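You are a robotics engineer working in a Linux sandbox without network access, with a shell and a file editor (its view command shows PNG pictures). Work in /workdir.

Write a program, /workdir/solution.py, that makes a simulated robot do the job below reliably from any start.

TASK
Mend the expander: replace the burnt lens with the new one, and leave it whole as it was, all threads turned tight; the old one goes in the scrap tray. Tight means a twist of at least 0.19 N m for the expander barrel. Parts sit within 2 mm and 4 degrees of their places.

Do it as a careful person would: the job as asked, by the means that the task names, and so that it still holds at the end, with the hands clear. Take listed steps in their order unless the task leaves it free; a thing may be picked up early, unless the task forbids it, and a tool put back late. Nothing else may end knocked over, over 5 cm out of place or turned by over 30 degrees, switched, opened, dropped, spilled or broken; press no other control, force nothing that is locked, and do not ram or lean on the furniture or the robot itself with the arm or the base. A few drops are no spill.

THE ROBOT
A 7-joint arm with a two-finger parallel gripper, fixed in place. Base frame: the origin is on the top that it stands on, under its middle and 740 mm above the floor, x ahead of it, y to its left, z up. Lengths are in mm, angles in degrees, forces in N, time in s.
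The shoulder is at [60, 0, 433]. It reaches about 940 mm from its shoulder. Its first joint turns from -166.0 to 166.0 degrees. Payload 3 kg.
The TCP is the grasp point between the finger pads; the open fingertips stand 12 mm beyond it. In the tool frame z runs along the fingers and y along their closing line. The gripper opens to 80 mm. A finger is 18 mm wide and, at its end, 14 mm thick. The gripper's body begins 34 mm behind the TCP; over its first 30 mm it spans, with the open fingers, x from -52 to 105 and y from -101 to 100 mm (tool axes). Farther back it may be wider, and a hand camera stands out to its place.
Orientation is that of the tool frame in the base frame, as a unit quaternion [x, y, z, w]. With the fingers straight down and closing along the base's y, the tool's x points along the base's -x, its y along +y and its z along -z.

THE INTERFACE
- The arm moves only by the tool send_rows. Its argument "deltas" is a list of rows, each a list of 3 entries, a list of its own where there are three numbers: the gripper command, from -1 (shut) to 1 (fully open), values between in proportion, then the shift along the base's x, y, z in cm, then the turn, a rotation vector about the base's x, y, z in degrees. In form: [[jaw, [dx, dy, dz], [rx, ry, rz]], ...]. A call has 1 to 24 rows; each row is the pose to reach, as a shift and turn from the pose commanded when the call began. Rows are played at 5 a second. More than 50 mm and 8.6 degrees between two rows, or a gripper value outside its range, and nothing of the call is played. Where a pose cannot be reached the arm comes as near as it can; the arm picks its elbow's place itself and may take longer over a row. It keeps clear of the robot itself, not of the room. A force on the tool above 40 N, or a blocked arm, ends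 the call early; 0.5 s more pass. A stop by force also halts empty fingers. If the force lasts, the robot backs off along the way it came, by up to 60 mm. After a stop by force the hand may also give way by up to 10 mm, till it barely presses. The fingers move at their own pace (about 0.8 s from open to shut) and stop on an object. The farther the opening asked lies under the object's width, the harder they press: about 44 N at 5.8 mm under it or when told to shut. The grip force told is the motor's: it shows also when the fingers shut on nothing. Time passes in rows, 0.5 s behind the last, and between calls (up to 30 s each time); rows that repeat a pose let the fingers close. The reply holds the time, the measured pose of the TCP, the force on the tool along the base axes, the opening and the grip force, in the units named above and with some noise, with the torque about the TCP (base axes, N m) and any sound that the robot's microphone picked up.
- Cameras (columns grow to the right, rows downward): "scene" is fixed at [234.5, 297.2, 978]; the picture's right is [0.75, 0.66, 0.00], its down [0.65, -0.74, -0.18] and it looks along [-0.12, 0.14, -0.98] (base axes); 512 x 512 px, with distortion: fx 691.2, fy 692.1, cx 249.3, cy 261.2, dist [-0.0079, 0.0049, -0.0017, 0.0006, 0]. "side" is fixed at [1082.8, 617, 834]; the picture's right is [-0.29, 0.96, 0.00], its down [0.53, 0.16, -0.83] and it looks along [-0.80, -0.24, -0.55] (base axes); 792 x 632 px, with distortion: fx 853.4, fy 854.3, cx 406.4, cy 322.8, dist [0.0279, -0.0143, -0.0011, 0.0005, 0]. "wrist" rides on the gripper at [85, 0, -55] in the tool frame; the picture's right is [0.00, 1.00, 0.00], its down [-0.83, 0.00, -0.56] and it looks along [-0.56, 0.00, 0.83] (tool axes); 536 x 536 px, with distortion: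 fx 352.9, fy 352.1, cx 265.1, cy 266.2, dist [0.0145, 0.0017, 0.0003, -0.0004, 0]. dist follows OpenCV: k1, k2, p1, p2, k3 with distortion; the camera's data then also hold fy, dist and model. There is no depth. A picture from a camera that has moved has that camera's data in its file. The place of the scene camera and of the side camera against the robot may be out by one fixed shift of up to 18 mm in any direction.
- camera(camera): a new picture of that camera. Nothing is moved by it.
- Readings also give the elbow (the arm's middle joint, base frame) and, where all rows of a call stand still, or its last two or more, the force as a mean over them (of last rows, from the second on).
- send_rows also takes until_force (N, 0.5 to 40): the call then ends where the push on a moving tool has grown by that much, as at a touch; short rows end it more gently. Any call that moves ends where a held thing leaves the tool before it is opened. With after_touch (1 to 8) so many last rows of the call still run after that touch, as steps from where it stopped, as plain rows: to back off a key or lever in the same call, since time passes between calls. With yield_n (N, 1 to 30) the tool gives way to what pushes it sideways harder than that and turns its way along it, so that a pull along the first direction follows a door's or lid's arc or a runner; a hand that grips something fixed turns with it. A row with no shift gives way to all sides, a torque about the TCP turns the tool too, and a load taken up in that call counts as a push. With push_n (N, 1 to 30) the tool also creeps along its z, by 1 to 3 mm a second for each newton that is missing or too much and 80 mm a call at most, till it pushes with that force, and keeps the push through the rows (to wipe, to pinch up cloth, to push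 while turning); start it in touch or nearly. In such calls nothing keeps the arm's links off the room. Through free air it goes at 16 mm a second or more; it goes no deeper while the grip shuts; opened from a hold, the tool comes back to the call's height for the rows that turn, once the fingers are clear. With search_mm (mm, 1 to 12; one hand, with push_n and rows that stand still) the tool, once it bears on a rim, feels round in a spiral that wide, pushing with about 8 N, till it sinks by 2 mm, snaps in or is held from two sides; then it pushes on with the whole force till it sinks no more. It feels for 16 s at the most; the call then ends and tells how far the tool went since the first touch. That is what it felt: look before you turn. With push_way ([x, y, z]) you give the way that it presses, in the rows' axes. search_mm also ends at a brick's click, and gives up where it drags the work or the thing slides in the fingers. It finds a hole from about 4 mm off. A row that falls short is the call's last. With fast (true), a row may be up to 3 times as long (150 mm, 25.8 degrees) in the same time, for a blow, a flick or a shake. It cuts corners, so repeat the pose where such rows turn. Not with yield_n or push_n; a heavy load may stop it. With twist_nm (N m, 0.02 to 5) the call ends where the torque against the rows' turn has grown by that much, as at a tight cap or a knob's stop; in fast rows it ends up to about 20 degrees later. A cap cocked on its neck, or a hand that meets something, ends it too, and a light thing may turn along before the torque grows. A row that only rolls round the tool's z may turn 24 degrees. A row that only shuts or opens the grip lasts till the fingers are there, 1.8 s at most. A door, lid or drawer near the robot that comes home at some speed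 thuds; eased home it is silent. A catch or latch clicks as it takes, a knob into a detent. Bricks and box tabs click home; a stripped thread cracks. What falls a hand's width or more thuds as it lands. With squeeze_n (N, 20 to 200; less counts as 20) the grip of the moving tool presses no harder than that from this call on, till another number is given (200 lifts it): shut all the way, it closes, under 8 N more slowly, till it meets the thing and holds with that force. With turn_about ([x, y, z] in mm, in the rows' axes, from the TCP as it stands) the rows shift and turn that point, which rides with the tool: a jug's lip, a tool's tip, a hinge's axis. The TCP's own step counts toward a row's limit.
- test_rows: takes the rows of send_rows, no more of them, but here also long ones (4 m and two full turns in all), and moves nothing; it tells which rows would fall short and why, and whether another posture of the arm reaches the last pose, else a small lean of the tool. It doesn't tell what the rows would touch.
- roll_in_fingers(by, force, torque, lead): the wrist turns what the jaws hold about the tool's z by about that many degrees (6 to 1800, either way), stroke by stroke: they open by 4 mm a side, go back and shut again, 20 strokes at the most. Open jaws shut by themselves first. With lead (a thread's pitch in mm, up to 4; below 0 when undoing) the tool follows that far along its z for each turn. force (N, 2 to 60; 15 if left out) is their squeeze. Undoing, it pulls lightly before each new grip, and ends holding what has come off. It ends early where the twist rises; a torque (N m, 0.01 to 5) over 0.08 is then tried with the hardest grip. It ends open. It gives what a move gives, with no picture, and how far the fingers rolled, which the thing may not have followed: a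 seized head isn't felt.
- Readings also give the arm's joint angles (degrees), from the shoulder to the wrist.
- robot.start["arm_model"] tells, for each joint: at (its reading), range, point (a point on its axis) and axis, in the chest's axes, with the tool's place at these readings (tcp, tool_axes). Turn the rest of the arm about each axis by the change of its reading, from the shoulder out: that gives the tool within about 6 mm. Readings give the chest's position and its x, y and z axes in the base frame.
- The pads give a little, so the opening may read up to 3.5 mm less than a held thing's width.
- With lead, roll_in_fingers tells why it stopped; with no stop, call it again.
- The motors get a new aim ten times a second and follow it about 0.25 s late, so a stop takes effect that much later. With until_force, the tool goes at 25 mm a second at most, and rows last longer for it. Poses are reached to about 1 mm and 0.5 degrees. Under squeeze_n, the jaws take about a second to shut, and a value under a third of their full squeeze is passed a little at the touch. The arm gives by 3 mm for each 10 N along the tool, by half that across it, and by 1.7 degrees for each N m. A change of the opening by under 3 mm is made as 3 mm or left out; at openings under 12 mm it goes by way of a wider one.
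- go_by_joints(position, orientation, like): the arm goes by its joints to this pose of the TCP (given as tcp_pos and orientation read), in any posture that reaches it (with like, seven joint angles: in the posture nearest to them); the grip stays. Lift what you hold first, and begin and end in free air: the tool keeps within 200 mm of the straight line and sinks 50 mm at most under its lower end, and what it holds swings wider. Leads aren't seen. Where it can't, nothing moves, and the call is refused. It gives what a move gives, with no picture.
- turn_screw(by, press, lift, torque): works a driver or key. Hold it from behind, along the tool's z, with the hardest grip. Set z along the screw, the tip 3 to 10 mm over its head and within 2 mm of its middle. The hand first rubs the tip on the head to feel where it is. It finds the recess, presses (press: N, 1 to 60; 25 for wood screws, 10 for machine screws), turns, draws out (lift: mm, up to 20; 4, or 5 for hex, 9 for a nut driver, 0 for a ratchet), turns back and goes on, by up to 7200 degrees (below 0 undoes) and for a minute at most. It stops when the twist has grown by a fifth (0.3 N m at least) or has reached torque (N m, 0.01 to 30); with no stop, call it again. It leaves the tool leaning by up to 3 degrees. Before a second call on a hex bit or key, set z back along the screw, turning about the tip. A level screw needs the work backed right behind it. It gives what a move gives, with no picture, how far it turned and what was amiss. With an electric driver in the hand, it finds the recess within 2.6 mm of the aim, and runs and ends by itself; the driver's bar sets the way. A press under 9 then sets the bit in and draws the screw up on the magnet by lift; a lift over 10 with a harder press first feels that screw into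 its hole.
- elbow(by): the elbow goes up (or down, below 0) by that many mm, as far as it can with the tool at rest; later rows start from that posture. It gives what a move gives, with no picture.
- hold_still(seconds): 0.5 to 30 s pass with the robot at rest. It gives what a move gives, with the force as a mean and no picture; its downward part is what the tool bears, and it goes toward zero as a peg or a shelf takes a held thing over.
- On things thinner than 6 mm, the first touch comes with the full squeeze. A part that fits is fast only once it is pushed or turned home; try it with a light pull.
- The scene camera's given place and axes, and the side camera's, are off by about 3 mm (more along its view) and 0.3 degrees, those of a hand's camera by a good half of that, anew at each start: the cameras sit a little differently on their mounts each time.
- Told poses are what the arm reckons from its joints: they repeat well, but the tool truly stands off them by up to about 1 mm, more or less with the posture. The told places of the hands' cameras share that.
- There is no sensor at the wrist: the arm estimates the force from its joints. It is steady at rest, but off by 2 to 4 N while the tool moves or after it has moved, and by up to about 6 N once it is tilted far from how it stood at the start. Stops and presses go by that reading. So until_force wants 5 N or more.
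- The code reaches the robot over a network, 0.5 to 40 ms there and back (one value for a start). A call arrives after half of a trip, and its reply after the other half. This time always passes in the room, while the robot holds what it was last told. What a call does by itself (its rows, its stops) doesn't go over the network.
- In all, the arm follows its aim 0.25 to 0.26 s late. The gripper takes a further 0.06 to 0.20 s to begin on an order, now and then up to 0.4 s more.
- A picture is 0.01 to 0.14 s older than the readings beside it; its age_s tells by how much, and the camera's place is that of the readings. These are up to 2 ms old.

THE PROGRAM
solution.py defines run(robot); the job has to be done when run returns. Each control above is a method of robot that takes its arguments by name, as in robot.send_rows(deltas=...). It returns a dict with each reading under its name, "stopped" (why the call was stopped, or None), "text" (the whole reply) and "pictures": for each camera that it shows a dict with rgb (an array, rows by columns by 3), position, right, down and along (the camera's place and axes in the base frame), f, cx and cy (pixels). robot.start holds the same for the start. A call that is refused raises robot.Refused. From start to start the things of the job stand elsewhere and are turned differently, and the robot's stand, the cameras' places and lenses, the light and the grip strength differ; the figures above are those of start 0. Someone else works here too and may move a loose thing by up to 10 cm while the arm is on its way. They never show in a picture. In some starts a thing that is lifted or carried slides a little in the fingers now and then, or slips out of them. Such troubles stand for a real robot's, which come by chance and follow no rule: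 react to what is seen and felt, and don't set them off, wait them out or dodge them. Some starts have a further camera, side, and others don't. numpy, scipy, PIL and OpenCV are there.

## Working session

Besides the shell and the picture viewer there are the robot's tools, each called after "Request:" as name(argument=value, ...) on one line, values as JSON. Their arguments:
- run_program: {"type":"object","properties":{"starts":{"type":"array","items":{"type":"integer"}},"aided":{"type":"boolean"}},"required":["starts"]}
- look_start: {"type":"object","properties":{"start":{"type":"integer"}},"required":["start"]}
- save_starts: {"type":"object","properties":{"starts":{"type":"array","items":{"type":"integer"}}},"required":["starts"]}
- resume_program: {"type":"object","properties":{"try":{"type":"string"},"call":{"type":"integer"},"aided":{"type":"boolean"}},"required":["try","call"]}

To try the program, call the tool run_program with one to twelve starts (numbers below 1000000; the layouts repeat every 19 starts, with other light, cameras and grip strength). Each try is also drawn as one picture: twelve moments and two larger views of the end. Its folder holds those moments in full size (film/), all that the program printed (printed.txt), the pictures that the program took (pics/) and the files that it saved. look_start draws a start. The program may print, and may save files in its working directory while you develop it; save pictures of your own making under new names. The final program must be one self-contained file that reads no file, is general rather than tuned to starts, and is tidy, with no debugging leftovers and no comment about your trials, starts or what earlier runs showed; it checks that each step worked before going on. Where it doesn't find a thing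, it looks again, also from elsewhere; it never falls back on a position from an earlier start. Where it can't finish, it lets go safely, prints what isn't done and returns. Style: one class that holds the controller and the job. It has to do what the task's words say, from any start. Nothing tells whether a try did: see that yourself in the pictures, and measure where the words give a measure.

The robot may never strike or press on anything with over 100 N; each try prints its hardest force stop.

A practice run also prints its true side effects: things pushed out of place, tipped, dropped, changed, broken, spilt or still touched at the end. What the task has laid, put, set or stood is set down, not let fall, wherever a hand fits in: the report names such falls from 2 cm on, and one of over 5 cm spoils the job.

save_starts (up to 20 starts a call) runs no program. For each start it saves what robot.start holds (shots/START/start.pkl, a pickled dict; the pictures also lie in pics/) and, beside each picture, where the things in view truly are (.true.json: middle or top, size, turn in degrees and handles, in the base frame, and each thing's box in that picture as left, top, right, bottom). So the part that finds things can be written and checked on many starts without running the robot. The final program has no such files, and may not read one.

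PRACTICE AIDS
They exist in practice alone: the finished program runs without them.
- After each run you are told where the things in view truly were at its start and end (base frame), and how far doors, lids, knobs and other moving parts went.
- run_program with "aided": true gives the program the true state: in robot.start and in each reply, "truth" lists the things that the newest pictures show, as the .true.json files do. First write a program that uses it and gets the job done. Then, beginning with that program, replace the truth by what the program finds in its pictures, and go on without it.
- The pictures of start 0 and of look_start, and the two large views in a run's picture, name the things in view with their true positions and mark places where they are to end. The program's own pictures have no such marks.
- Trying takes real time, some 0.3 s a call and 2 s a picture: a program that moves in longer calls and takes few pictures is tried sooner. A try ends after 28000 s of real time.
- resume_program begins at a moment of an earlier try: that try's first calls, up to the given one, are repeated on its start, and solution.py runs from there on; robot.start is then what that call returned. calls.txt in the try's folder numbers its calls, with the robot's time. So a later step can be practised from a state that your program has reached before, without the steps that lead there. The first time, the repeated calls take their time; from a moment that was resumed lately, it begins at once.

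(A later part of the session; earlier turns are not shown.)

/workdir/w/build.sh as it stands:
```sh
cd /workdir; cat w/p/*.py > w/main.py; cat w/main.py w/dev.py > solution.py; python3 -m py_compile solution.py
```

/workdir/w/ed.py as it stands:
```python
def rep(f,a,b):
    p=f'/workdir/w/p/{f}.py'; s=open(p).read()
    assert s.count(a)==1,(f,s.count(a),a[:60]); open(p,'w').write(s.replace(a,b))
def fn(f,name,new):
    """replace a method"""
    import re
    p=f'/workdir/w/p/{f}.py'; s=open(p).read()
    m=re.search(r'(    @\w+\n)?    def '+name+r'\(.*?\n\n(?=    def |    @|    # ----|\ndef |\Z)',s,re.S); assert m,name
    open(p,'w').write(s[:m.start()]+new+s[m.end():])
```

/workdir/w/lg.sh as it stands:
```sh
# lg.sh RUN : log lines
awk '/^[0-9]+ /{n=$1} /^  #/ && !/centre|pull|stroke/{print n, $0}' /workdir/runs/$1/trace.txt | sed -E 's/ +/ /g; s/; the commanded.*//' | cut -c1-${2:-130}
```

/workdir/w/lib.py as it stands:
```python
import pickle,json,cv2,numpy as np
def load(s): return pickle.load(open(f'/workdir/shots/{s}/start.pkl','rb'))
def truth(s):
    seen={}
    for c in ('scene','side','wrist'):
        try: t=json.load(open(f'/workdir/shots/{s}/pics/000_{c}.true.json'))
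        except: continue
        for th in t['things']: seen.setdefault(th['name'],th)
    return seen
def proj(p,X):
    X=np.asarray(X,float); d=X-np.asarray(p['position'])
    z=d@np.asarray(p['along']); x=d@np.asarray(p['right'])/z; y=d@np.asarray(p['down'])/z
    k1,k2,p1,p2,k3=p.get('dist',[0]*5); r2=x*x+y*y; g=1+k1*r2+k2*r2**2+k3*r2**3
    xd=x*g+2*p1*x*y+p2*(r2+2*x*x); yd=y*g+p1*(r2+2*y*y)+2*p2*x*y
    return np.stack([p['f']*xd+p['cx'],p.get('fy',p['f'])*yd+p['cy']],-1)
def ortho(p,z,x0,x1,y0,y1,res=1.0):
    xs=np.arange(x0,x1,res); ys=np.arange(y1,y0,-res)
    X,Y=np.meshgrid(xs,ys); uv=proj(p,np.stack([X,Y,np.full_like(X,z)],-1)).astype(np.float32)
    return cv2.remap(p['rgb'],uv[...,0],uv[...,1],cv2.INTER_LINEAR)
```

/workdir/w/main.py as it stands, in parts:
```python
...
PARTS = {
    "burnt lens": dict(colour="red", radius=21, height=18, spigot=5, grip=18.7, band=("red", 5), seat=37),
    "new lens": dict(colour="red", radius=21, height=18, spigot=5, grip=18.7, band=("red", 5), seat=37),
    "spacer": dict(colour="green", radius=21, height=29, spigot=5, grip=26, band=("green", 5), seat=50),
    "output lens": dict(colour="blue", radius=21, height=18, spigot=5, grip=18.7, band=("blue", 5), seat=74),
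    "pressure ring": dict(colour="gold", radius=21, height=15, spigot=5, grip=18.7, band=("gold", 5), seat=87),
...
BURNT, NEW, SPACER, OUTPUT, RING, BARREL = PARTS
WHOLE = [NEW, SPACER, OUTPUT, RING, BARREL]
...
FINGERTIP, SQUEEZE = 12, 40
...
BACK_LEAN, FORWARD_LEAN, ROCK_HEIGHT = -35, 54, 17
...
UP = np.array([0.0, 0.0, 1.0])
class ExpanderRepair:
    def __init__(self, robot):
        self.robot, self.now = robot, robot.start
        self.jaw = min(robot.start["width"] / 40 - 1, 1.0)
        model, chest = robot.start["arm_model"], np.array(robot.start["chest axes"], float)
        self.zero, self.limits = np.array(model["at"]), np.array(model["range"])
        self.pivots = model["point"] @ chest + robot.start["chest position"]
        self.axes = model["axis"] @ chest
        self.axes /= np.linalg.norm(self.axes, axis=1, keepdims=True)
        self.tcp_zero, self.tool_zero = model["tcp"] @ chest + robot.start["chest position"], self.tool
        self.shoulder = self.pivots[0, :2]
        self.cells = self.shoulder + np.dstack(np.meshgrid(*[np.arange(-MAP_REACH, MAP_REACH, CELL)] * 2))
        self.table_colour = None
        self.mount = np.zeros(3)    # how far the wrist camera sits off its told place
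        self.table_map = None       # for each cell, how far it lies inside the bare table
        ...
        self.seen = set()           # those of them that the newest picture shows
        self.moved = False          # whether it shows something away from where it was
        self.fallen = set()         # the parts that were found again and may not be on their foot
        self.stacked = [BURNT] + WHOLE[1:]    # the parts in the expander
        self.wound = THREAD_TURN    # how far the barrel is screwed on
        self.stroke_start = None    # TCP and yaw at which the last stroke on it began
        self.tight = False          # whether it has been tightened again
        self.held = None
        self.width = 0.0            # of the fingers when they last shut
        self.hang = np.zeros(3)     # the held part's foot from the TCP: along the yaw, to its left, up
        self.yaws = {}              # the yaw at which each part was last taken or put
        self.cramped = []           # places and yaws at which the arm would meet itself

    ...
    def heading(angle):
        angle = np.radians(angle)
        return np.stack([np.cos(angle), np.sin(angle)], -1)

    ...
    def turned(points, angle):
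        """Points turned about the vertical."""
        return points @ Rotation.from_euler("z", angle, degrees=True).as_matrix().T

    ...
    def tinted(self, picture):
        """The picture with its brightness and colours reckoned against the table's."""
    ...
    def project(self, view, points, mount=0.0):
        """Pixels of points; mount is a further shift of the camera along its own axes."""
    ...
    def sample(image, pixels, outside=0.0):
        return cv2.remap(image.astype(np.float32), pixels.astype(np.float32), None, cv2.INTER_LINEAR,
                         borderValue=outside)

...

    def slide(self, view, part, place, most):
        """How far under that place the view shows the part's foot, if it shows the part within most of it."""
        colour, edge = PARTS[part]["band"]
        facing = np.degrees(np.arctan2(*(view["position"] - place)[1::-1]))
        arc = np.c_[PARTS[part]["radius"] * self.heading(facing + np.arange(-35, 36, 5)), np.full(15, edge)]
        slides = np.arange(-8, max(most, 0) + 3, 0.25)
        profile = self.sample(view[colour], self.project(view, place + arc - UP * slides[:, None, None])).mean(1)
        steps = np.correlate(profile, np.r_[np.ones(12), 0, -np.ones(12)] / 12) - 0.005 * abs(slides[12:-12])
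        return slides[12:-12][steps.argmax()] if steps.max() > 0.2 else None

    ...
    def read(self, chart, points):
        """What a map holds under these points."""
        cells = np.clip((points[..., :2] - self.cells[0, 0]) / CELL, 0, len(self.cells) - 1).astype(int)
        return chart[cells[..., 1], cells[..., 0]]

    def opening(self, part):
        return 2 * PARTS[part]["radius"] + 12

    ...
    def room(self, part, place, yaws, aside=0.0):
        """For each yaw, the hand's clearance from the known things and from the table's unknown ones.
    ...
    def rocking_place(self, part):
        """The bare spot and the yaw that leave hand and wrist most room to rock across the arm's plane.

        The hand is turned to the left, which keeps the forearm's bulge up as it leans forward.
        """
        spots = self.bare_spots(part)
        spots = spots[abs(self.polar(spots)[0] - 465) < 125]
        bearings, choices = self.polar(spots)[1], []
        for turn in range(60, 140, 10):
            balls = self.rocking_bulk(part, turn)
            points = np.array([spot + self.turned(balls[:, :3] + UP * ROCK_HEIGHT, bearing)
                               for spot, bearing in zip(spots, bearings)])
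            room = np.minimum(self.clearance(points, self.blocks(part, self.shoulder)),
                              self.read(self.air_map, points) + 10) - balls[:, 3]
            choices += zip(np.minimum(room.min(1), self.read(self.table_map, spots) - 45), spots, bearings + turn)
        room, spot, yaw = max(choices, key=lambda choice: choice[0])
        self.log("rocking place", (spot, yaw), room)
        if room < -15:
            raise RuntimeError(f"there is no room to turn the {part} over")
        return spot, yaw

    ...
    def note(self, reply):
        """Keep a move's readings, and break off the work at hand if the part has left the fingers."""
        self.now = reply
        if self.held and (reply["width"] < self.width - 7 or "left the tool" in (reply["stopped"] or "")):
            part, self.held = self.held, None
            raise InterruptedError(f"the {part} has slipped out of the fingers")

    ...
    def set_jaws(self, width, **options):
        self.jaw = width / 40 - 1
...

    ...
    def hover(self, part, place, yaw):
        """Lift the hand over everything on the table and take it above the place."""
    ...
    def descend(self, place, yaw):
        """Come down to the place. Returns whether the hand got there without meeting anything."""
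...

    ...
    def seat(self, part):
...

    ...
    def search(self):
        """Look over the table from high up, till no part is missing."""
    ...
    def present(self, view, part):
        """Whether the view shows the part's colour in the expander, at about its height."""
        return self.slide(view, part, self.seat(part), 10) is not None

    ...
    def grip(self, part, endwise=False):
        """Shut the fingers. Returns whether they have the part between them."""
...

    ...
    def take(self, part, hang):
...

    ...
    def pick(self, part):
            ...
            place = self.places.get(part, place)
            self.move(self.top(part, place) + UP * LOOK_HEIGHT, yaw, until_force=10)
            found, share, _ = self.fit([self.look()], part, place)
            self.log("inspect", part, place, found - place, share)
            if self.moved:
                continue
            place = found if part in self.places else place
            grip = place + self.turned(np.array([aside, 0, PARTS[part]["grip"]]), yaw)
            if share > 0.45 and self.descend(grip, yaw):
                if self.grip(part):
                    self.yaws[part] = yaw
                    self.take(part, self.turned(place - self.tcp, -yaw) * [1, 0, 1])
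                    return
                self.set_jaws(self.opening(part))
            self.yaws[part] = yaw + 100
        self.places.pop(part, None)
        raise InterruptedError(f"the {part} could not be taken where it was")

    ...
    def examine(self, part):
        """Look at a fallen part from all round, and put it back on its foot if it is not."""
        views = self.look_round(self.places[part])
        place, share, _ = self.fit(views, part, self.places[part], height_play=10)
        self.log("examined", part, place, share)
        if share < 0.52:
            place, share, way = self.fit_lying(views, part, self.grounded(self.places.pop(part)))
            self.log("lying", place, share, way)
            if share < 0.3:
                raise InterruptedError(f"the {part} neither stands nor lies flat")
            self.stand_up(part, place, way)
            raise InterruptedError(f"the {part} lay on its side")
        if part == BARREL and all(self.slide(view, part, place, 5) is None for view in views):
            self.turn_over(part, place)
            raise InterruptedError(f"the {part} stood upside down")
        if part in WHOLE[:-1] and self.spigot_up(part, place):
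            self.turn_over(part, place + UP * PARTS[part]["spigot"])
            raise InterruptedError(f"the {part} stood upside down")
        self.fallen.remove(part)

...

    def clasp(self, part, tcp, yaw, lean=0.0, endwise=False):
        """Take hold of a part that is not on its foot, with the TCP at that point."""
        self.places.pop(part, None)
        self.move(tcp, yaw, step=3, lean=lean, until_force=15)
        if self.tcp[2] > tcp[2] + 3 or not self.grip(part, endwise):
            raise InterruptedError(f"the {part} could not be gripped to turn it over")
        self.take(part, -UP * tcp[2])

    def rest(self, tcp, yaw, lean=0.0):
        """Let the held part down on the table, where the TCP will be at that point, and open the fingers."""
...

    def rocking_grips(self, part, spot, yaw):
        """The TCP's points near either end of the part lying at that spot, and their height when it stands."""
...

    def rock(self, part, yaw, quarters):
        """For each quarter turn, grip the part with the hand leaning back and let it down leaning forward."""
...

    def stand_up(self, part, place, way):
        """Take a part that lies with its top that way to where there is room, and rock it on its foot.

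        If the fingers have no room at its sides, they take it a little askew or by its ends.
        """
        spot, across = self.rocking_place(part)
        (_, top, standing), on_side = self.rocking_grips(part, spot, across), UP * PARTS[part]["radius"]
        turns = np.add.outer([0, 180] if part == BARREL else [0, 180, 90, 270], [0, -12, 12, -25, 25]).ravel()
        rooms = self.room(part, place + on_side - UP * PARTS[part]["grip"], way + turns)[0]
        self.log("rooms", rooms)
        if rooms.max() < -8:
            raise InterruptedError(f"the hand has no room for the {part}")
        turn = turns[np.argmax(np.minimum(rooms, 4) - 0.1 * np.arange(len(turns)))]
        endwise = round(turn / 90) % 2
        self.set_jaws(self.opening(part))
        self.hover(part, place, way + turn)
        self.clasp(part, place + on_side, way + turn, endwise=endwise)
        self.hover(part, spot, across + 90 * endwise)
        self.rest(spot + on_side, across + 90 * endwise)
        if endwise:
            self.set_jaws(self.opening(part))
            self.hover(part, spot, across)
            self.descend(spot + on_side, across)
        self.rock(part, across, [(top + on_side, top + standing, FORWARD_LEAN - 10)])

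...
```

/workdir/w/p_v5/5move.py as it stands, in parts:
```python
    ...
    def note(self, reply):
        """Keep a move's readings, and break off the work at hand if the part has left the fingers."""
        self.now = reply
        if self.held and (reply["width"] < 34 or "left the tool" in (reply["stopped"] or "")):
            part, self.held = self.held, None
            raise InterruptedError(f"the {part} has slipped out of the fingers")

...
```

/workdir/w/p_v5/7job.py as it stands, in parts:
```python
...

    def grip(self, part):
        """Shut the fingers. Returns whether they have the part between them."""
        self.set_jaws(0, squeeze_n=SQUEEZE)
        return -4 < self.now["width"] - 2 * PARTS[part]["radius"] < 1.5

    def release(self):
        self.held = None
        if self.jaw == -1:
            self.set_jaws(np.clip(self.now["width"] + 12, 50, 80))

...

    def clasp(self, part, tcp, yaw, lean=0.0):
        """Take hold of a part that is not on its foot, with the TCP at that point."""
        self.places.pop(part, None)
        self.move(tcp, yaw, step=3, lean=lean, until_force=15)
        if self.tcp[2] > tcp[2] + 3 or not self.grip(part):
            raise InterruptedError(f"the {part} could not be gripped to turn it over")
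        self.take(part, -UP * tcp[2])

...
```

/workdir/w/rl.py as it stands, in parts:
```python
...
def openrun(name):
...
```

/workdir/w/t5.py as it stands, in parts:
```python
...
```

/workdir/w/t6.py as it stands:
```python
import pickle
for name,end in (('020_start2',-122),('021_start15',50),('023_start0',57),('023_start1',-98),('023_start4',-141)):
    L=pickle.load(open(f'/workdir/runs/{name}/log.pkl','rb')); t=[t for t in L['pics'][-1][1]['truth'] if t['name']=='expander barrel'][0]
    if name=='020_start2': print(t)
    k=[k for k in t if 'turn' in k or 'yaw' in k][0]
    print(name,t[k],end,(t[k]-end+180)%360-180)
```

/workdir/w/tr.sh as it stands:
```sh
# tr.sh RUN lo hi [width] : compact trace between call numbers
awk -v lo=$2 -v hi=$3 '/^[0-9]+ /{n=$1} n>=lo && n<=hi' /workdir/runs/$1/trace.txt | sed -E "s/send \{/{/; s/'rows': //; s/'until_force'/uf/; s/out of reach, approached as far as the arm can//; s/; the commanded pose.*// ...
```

View /workdir/w/a.png

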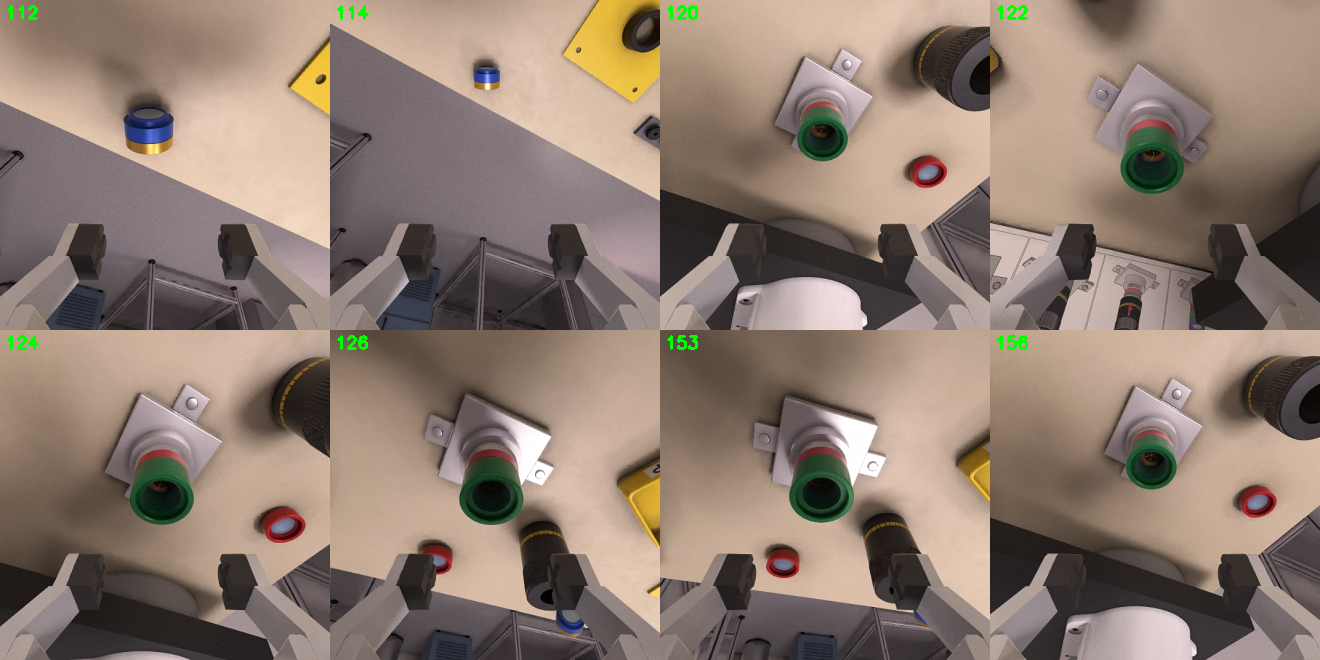

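```bash
cd /workdir; sh w/lg.sh 078_start18 | head -5; sh w/tr.sh 078_start18 88 102 150; grep -n "camera \[(" runs/078_start18/trace.txt | sed -n '3,9p' | cut -c1-250
```

```text
19 # calibrated [278.1 98.93] 0.93 [ 1.09 -1.12 -1.4 ]
81 # hold barrel -1.0 [ -0. -0. -57.2]
83 # lowered barrel [379.9 19.88 0. ] -0.2
92 # inspect pressure ring [278.29 97.82 87. ] [0.13 0.37 0. ] 1.0
95 # rocking place (array([509.9 , -90.12, 0. ]), np.float64(118.69006752597979)) 13.79
88 go_b {} R186 t140.4 p[278.3,97.8,140.2] yaw 24.3 tilt 0.3 F[1.0,-0.6,1.4] w53.9 0.0 q[34,17,-22,155,-141,-10,-48]  
89 test_rows {(3,0.35,[-0.0,0.0,-37.5])} every row is in reach
90 camera []
91 {uf: 10,(1,0.35,[-0.0,0.0,-8.2])} R190 t142.0 p[279.0,97.8,132.1] yaw 24.2 tilt 0.5 F[0.1,-1.0,2.1] w53.9 0.1 q[32,18,-20,155,-140,-9,-49]  
92 camera []
  # inspect pressure ring [278.29  97.82  87.  ] [0.13 0.37 0.  ] 1.0
93 {uf: 8,(5,0.35,[-0.7,0.0,-21.4])} R193 t144.2 p[277.7,97.4,110.4] yaw 24.2 tilt 0.1 F[0.6,-0.6,0.2] w53.9 0.1 q[20,22,-7,153,-145,-5,-45]  
94 {uf: 8,(3,0.35,[0.6,0.4,-4.7])} R194 t146.1 p[278.7,97.8,105.6] yaw 23.5 tilt 0.2 F[0.3,0.0,-0.2] w53.9 0.0 q[18,23,-6,153,-145,-4,-45]  
95 {'squeeze_n': 40,(2,-1.0,[0.0,0.0,0.0])} R199 t147.7 p[278.7,97.8,105.5] yaw 23.5 tilt 0.2 F[0.3,0.0,-0.1] w41.6 24.9 q[18,23,-6,153,-145,-4,-45]  
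  # rocking place (array([509.9 ,-90.12,  0.  ]),np.float64(118.69006752597979)) 13.79
96 {(2,-1.0,[0.0,0.0,35.0])} R208 t150.2 p[278.2,97.8,141.1] yaw 23.5 tilt 0.2 F[0.1,-0.5,-1.2] w41.6 25.0 q[34,17,-20,154,-145,-11,-43]  
97 go_b {} R211 t151.6 p[370.8,68.9,136.9] yaw -37.9 tilt 7.6 F[0.3,-0.1,-0.4] w41.6 24.5 q[15,18,-16,152,-117,-5,-24]  
98 go_b {} R213 t153.0 p[447.4,23.7,139.4] yaw -92.2 tilt 12.0 F[-0.2,0.4,-0.2] w41.6 25.2 q[5,19,-12,149,-87,0,-6]  
99 go_b {} R216 t154.4 p[494.5,-24.5,142.7] yaw -143.6 tilt 12.3 F[0.6,1.1,-1.0] w41.6 25.1 q[0,20,-10,147,-57,4,11]  
100 go_b {} R219 t155.8 p[515.1,-65.7,143.7] yaw 167.3 tilt 8.2 F[-0.1,0.7,-0.6] w41.6 24.9 q[-6,21,-4,144,-28,10,30]  
101 go_b {} R221 t157.2 p[515.1,-98.5,140.3] yaw 118.8 tilt 0.1 F[0.7,-0.3,-0.4] w41.6 24.9 q[-13,22,1,142,-1,15,50]  
102 {uf: 8,(23,-1.0,[-0.6,0.0,-110.8])} R229 t162.6 p[514.2,-98.4,31.6] yaw 118.4 tilt 0.1 F[0.4,-0.3,2.9] w41.6 24.3 q[-12,41,0,135,-1,3,50] stopped 
  # rested [-0.26  0.06 13.1 ]
90:86 camera [('expander barrel', [381.0, 17.0, 39.0], 0)]
120:112 camera [('output lens', [500.0, -97.0, 21.0], 90), ('pressure ring', [505.0, -107.0, 21.0], 90), ('expander barrel', [382.0, 17.0, 39.0], 0), ('guard base', [880.0, 107.0, 70.0], 0)]
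122:114 camera [('knurled nut', [817.0, -38.0, 15.0], 0)]
166:153 camera [('spacer tube', [280.0, 98.0, 65.0], 0)]
207:189 camera [('spacer tube', [281.0, 97.0, 65.0], 0)]
248:225 camera [('spacer tube', [280.0, 97.0, 65.0], 0)]
```

```bash
cd /workdir; python3 - <<'E'
import glob,re,os,collections
Z=collections.defaultdict(list)
for d in sorted(glob.glob('runs/0[4-7]*_start*')):
    try: tr=open(d+'/trace.txt').read().split('\n')
    except: continue
    for i,l in enumerate(tr):
        m=re.search(r'# lowered (.*?) \[([^\]]*)\] (\S+)',l)
        if m and float(m.group(3))>6: print(os.path.basename(d),l[:80])
        m=re.search(r'# inspect (pressure ring|output lens) \[.* (87|74)\. *\]',l)
        if m:
            for x in tr[i+1:i+5]:
                g=re.search(r'squeeze_n.*p\[[^,]*, [^,]*, ([^\]]*)\].*tilt (\S+).* w(\S+) (\S+)',x)
                if g: Z[m.group(1)].append([float(v) for v in g.groups()])
import numpy as np
for k,v in Z.items(): print(k,len(v),np.percentile(v,[0,5,50,95,100],axis=0).T)
E
```

```text
046_start97   # lowered barrel [279.9   47.15  34.  ] 6.5
047_start100   # lowered barrel [129.54 266.37  34.  ] 7.4
060_start153   # lowered barrel [  96.78 -280.26   34.  ] 6.5
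065_start174   # lowered output lens [280.08 146.72  74.  ] 10.3
065_start174   # lowered output lens [280.08 146.72  74.  ] 10.3
065_start180   # lowered barrel [ 93.48 302.22  34.  ] 57.5
065_start180   # lowered barrel [ 92.64 302.47  34.  ] 6.4
070_start1   # lowered new lens [  29.9 -470.     0. ] 10.8
070_start1   # lowered new lens [  -0.1 -480.     0. ] 11.1
070_start1   # lowered new lens [ -60.1 -490.     0. ] 11.0
070_start10   # lowered new lens [380.2  -30.12   0.  ] 10.5
070_start10   # lowered new lens [350.2  -30.12   0.  ] 10.7
070_start10   # lowered new lens [360.2  -60.12   0.  ] 10.6
070_start10   # lowered new lens [ 440.2  -150.12    0.  ] 7.0
070_start3   # lowered spacer [290.    20.08   0.  ] 11.7
070_start3   # lowered spacer [290.    -9.92   0.  ] 11.8
070_start3   # lowered spacer [280.   -39.92   0.  ] 11.7
072_start198   # lowered barrel [ 93.9  302.47  34.  ] 40.15
072_start198   # lowered barrel [ 93.9  302.47  34.  ] 40.4
072_start198   # lowered barrel [ 93.9  302.47  34.  ] 37.35
072_start198   # lowered barrel [ 93.9  302.47  34.  ] 40.3
pressure ring 116 [[104.8   105.1   105.8   106.4   106.7  ]
 [  0.      0.      0.3     0.5     0.6  ]
 [ 40.6    40.8    41.1    41.4    41.6  ]
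 [ 21.4    24.5    32.     42.825  44.2  ]]
output lens 111 [[92.   92.2  92.7  93.4  93.5 ]
 [ 0.    0.    0.3   0.5   0.6 ]
 [40.3  40.5  40.7  41.2  41.5 ]
 [21.1  24.35 32.1  43.   44.3 ]]
```

```bash
cd /workdir; cat > solution.py <<'E'
import numpy as np
def run(robot):
    s=lambda jaw,dz,n=3,**k: robot.send_rows(deltas=[[jaw,[0,0,dz/10*(i+1)/n],[0,0,0]] for i in range(n)],**k)
    r=robot.hold_still(seconds=0.5)
    for z in (105.5,107.5,106.7,106.1,105.5,105.0,104.4):
        for _ in range(2): r=s(0.35,z-r['tcp_pos'][2])
        r=s(-1,0,2,squeeze_n=40); a=r['tcp_pos']; w=r['width']
        r=s(-1,20); c=robot.camera(camera='wrist')
        print(a,w,[(t['name'][:6],t['centre']) for t in c['truth'] if t['name'] in('output lens','pressure ring','spacer tube')])
        r=s(-1,-20,14,until_force=8); r=s(0.35,0,2)
E
```

```text
(no output)
```

Request:
resume_program(try="078_start18", call=94, aided=true)

```text
start 18: the program ran to its end; ended at 212 s after 50 calls; force stops 0; side effects: none; picture: runs/079_start18/film.png
truly, at the start (base frame, mm): new lens middle [273.0, -64.0, 9.0], turned -81.0 degrees; output lens middle [280.0, 97.0, 83.0], turned 0.0 degrees; pressure ring middle [280.0, 97.0, 95.0], turned 0.0 degrees; expander barrel middle [280.0, 97.0, 69.0], turned 0.0 degrees; exp scrap top [478.0, 146.0, 4.0], turned -116.0 degrees; scrap tray middle [478.0, 146.0, 13.0], turned -116.0 degrees; slotted post middle [635.0, 207.0, 55.0], turned -2.0 degrees; expander leaflet middle [209.0, 384.0, 133.0], turned 12.0 degrees
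truly, at the end (base frame, mm): new lens middle [273.0, -64.0, 9.0], turned -81.0 degrees; spacer tube middle [280.0, 97.0, 65.0], turned 0.0 degrees; output lens middle [280.0, 98.0, 83.0], turned 0.0 degrees; pressure ring middle [280.0, 98.0, 95.0], turned 0.0 degrees; expander barrel middle [381.0, 17.0, 39.0], turned 15.0 degrees; burnt lens middle [280.0, 97.0, 46.0], turned 0.0 degrees; exp scrap top [478.0, 146.0, 4.0], turned -116.0 degrees; scrap tray middle [478.0, 146.0, 13.0], turned -116.0 degrees; expander leaflet middle [209.0, 384.0, 133.0], turned 12.0 degrees; slotted post middle [635.0, 207.0, 55.0], turned -2.0 degrees; guard roof middle [670.0, 62.0, 16.0], turned 0.0 degrees
[278.6, 97.9, 105.5] 41.6 [('spacer', [280.0, 97.0, 65.0]), ('output', [280.0, 97.0, 103.0]), ('pressu', [280.0, 97.0, 115.0])]
[278.3, 97.9, 107.5] 41.5 [('spacer', [280.0, 97.0, 65.0]), ('output', [280.0, 97.0, 83.0]), ('pressu', [280.0, 97.0, 115.0])]
[278.3, 98.3, 105.8] 41.5 [('spacer', [280.0, 97.0, 65.0]), ('output', [280.0, 97.0, 83.0]), ('pressu', [280.0, 97.0, 115.0])]
[278.3, 98.2, 106.2] 41.5 [('spacer', [280.0, 97.0, 65.0]), ('output', [280.0, 97.0, 83.0]), ('pressu', [280.0, 98.0, 115.0])]
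[278.1, 98.7, 105.5] 41.5 [('spacer', [280.0, 97.0, 65.0]), ('output', [280.0, 97.0, 83.0]), ('pressu', [280.0, 97.0, 115.0])]
[278.4, 98.5, 104.7] 41.6 [('spacer', [280.0, 97.0, 65.0]), ('output', [280.0, 97.0, 104.0]), ('pressu', [280.0, 97.0, 115.0])]
[278.5, 98.2, 104.2] 41.6 [('spacer', [280.0, 97.0, 65.0]), ('output', [280.0, 97.0, 104.0]), ('pressu', [280.0, 97.0, 115.0])]
```

```bash
cd /workdir; python3 - <<'E'
import glob,re,os,collections
import numpy as np
H=collections.defaultdict(list)
for d in sorted(glob.glob('runs/0[4-7]*_start*')):
    try: tr=open(d+'/trace.txt').read().split('\n'); src=open(d+'/solution.py').read()
    except: continue
    if 'random' in src: continue
    for i,l in enumerate(tr):
        m=re.search(r'# hold (.*?) (-?[\d.]+|None) ',l)
        if m: H[m.group(1)].append(np.nan if m.group(2)=='None' else float(m.group(2)))
for k,v in H.items(): v=np.array(v); print(k,len(v),np.isnan(v).sum(),np.sort(v[v>2]))
E
```

```text
barrel 316 0 [ 4.5   8.   11.25]
spacer 301 0 [2.25 2.25 3.25 4.   4.5 ]
burnt lens 149 0 [5.   5.   5.75]
new lens 165 0 [2.5  7.75]
pressure ring 147 0 [3.75 4.  ]
output lens 151 0 [2.5 4.5 6.5]
```

```bash
cd /workdir/w; cat > t2.py <<'E'
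from rl import *
import re
def step(e,view,part,place,most=10):
    colour, edge = PARTS[part]["band"]
    facing = np.degrees(np.arctan2(*(view["position"] - place)[1::-1]))
    arc = np.c_[PARTS[part]["radius"] * e.heading(facing + np.arange(-35, 36, 5)), np.full(15, edge)]
    slides = np.arange(-8, max(most, 0) + 3, 0.25)
    profile = e.sample(view[colour], e.project(view, place + arc - UP * slides[:, None, None])).mean(1)
    steps = np.correlate(profile, np.r_[np.ones(12), 0, -np.ones(12)] / 12) - 0.005 * abs(slides[12:-12])
    return steps.max()
for d in sorted(glob.glob('/workdir/runs/07[3-58]_*')):
    name=os.path.basename(d); tr=open(d+'/trace.txt').read().split('\n'); n=0; todo={}
    for l in tr:
        if re.match(r'\d+ ',l): n=int(l.split()[0])
        if '# pull' in l: ax=np.array(l.split('[')[-1].split(']')[0].split(),float)
        if '# seated' in l: last=n
        m=re.search(r"# stock (\[.*?\])",l)
        if m and eval(m.group(1)): todo.setdefault(eval(m.group(1))[-1],last)
    if name=='078_start18': todo={'spacer':126}
    if not todo: continue
    try: e,P=openrun(name)
    except AssertionError: continue
    e.axis=ax; e.wound=0
    for top,n in todo.items():
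        V=[e.tinted(P[k]) for k in sorted(P) if k<=n][-4:] if 0 else [e.tinted(P[k]) for k in [k for k in sorted(P) if k<=n][-4:]]
        order=[NEW]+WHOLE[1:]; i=order.index(NEW if top==BURNT else top)
        f=lambda p:np.sort([step(e,v,p,e.seat(p)) for v in V]).round(1)[::-1].tolist()
        g=lambda p:' '.join('%.1f'%x for x in f(p)[:3])
        print(name[2:].replace('_start','/'),top[:4],g(top),'|',*[p[:3]+' '+g(p) for p in order[i+1:] if f(p)[0]>0.12])
E
timeout 570 python3 t2.py 2>&1 | paste - - | cut -c1-150
```

```text
3/0 spac 0.8 0.8 0.7 | pre 0.3 0.1 0.1	3/0 burn 0.7 0.7 0.7 |
3/0 new  0.7 0.7 0.7 |	3/1 outp 0.8 0.8 0.7 |
3/1 spac 0.8 0.8 0.8 | pre 0.3 0.2 0.0	3/12 spac 0.8 0.7 0.7 | pre 0.3 0.1 0.0
3/12 burn 0.7 0.7 0.7 |	3/13 pres 0.9 0.9 0.9 |
3/14 pres 0.9 0.9 0.8 |	3/16 pres 0.9 0.9 0.8 |
3/17 pres 0.9 0.9 0.8 |	3/17 new  0.8 0.7 0.7 |
3/4 burn 0.8 0.7 0.7 |	3/5 burn 0.8 0.7 0.7 |
3/5 new  0.7 0.7 0.7 |	3/7 pres 0.9 0.9 0.9 |
3/7 spac 0.8 0.8 0.7 |	3/9 spac 0.8 0.7 0.6 | pre 0.2 0.1 0.1
3/9 pres 0.9 0.9 0.8 |	4/203 spac 0.7 0.7 0.7 |
4/204 spac 0.9 0.3 0.1 |	4/204 new  0.7 0.7 0.6 |
4/204 pres 0.9 0.9 0.9 |	4/209 outp 0.8 0.8 0.8 |
5/213 new  0.7 0.7 0.6 |	8/1 outp 0.9 0.8 0.8 |
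8/10 burn 0.7 0.7 0.6 |	8/14 outp 0.9 0.8 0.7 |
8/16 burn 0.8 0.7 0.6 |	8/17 outp 0.8 0.8 0.8 |
8/18 spac 0.8 0.8 0.8 | pre 0.3 0.2 0.1	8/4 barr 0.0 0.0 0.0 |
```

```bash
cd /workdir/w; python3 - <<'E'
s=open('t2.py').read()
s=s[:s.index('for d in sorted')]+'''
out=[]
for d in sorted(glob.glob('/workdir/runs/07[45]_*')):
    name=os.path.basename(d); tr=open(d+'/trace.txt').read()
    if 'twist' not in tr or name[-3:] in('203','204'): continue
    e,P=openrun(name); e.axis=np.array([l for l in tr.split('\\n') if '# pull' in l][-1].split('[')[-1].split(']')[0].split(),float)
    ks=sorted(P); out.append([step(e,e.tinted(P[k]),BARREL,e.seat(BARREL)) for k in (ks[-2],ks[3],ks[4],ks[5],ks[6])])
print(np.array(out).T)
'''
open('t6.py','w').write(s)
E
timeout 570 python3 t6.py
```

```text
[[0.58 0.68 0.62 0.64 0.73 0.63 0.47 0.64 0.53 0.59 0.7  0.67 0.7  0.63 0.7  0.66 0.48 0.68 0.52 0.66 0.66 0.64]
 [0.47 0.34 0.31 0.39 0.43 0.38 0.33 0.46 0.32 0.35 0.32 0.38 0.35 0.24 0.36 0.37 0.4  0.46 0.3  0.34 0.44 0.47]
 [0.56 0.8  0.65 0.73 0.68 0.8  0.73 0.76 0.75 0.77 0.76 0.69 0.72 0.75 0.71 0.78 0.66 0.8  0.72 0.67 0.78 0.69]
 [0.78 0.75 0.65 0.77 0.71 0.78 0.56 0.76 0.65 0.67 0.72 0.75 0.64 0.53 0.66 0.74 0.67 0.76 0.61 0.59 0.75 0.79]
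 [0.58 0.78 0.68 0.7  0.69 0.75 0.62 0.61 0.74 0.73 0.69 0.66 0.78 0.72 0.64 0.68 0.55 0.72 0.74 0.68 0.73 0.6 ]]
```

```bash
cd /workdir/w && python3 - <<'E'
from ed import *
fn('7job','grip','''    def grip(self, part):
        """Shut the fingers. Returns whether they have the part between them; if not, they open again."""
        self.set_jaws(0, squeeze_n=SQUEEZE)
        if -4 < self.now["width"] - 2 * PARTS[part]["radius"] < 1.5:
            return True
        self.set_jaws(self.opening(part))
        return False

''')
rep('5move','reply["width"] < self.width - 7','reply["width"] < 34')
rep('0head','''        self.width = 0.0            # of the fingers when they last shut
''','')
rep('7job','def clasp(self, part, tcp, yaw, lean=0.0, endwise=False):','def clasp(self, part, tcp, yaw, lean=0.0):')
rep('7job','self.grip(part, endwise):','self.grip(part):')
rep('7job','''            if share > 0.45 and self.descend(grip, yaw):
                if self.grip(part):
                    self.yaws[part] = yaw
                    self.take(part, self.turned(place - self.tcp, -yaw) * [1, 0, 1])
                    return
                self.set_jaws(self.opening(part))
''','''            if share > 0.45 and self.descend(grip, yaw) and self.grip(part):
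                self.yaws[part] = yaw
                self.take(part, self.turned(place - self.tcp, -yaw) * [1, 0, 1])
                return
''')
fn('7job','stand_up','''    def stand_up(self, part, place, way):
        """Take a part that lies with its top that way to where there is room, and rock it on its foot."""
        spot, across = self.rocking_place(part)
        (_, top, standing), on_side = self.rocking_grips(part, spot, across), UP * PARTS[part]["radius"]
        yaws = way + np.add.outer([0, 180], [0, -12, 12, -25, 25]).ravel()
        rooms = self.room(part, place + on_side - UP * PARTS[part]["grip"], yaws)[0]
        self.log("rooms", rooms)
        if rooms.max() < -8:
            raise InterruptedError(f"the hand has no room for the {part}")
        yaw = yaws[np.minimum(rooms, 3).argmax()]
        self.set_jaws(self.opening(part))
        self.hover(part, place, yaw)
        self.clasp(part, place + on_side, yaw)
        self.hover(part, spot, across)
        self.rest(spot + on_side, across)
        self.rock(part, across, [(top + on_side, top + standing, FORWARD_LEAN - 10)])

''')
rep('4room','for turn in range(60, 140, 10):','for turn in (70, 80, 90, 100):')
s=open('p/0head.py').read().replace('grip=18.7','grip=19.8'); open('p/0head.py','w').write(s)
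rep('2see','def slide(self, view, part, place, most):','def slide(self, view, part, place, most, contrast=0.2):')
rep('2see','if steps.max() > 0.2 else None','if steps.max() > contrast else None')
rep('6find','self.slide(view, part, self.seat(part), 10) is not None','self.slide(view, part, self.seat(part), 10, contrast=0.38) is not None')
E
cd ..; sh w/build.sh; cd w; sed -i 's/print(lay,rooms(e,SPACER,\[-135.*/print(lay,rooms(e,SPACER,[70,80,90,100]),end=" ")/' t5.py; timeout 500 python3 t5.py; grep -n "18.7\|FINGERTIP" main.py | cut -c1-170
```

```text
0 [19 20 19 19] 1 [-1  1  3 -1] 2 [-17 -11   3  13] 3 [-11  -8   0   3] 4 [14 15 14 14] 5 [-20 -18  -4   4] 6 [-20 -13 -15 -11] 7 [-17 -18 -21 -28] 8 [-27 -19 -13 -29] 9 [-8  0  3 -7] 10 [-8 -8 -8 -7] 11 [-15  -4   3   5] 12 [0 2 5 3] 13 [-17  -9   1   7] 14 [ 7 11 14 11] 15 [-1  2 -4 -8] 16 [ 5  7 16 12] 17 [11 12 12 11] 18 [ 5  8 12 10] 41:FINGERTIP, SQUEEZE = 12, 40
380:                   for out, z in ((0, FINGERTIP), (16, FINGERTIP), (23, 0), (28, -9))]
786:                           self.top(self.held, self.hang)[2] + FINGERTIP)
844:            for height in sorted({max(least, self.seat(part)[2] + FINGERTIP + 1) for part in self.stacked}):
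940:        if not self.descend(self.top(part, place) + UP * (FINGERTIP + 2.5), yaw):
```

```bash
cd /workdir/w && python3 - <<'E'
from ed import *
rep('4room','for turn in (70, 80, 90, 100):','for turn in range(60, 101, 10):')
rep('7job','UP * (FINGERTIP + 2.5), yaw)','UP * (FINGERTIP + 3), yaw)')
E
cd ..; sh w/build.sh
```

```text
(no output)
```

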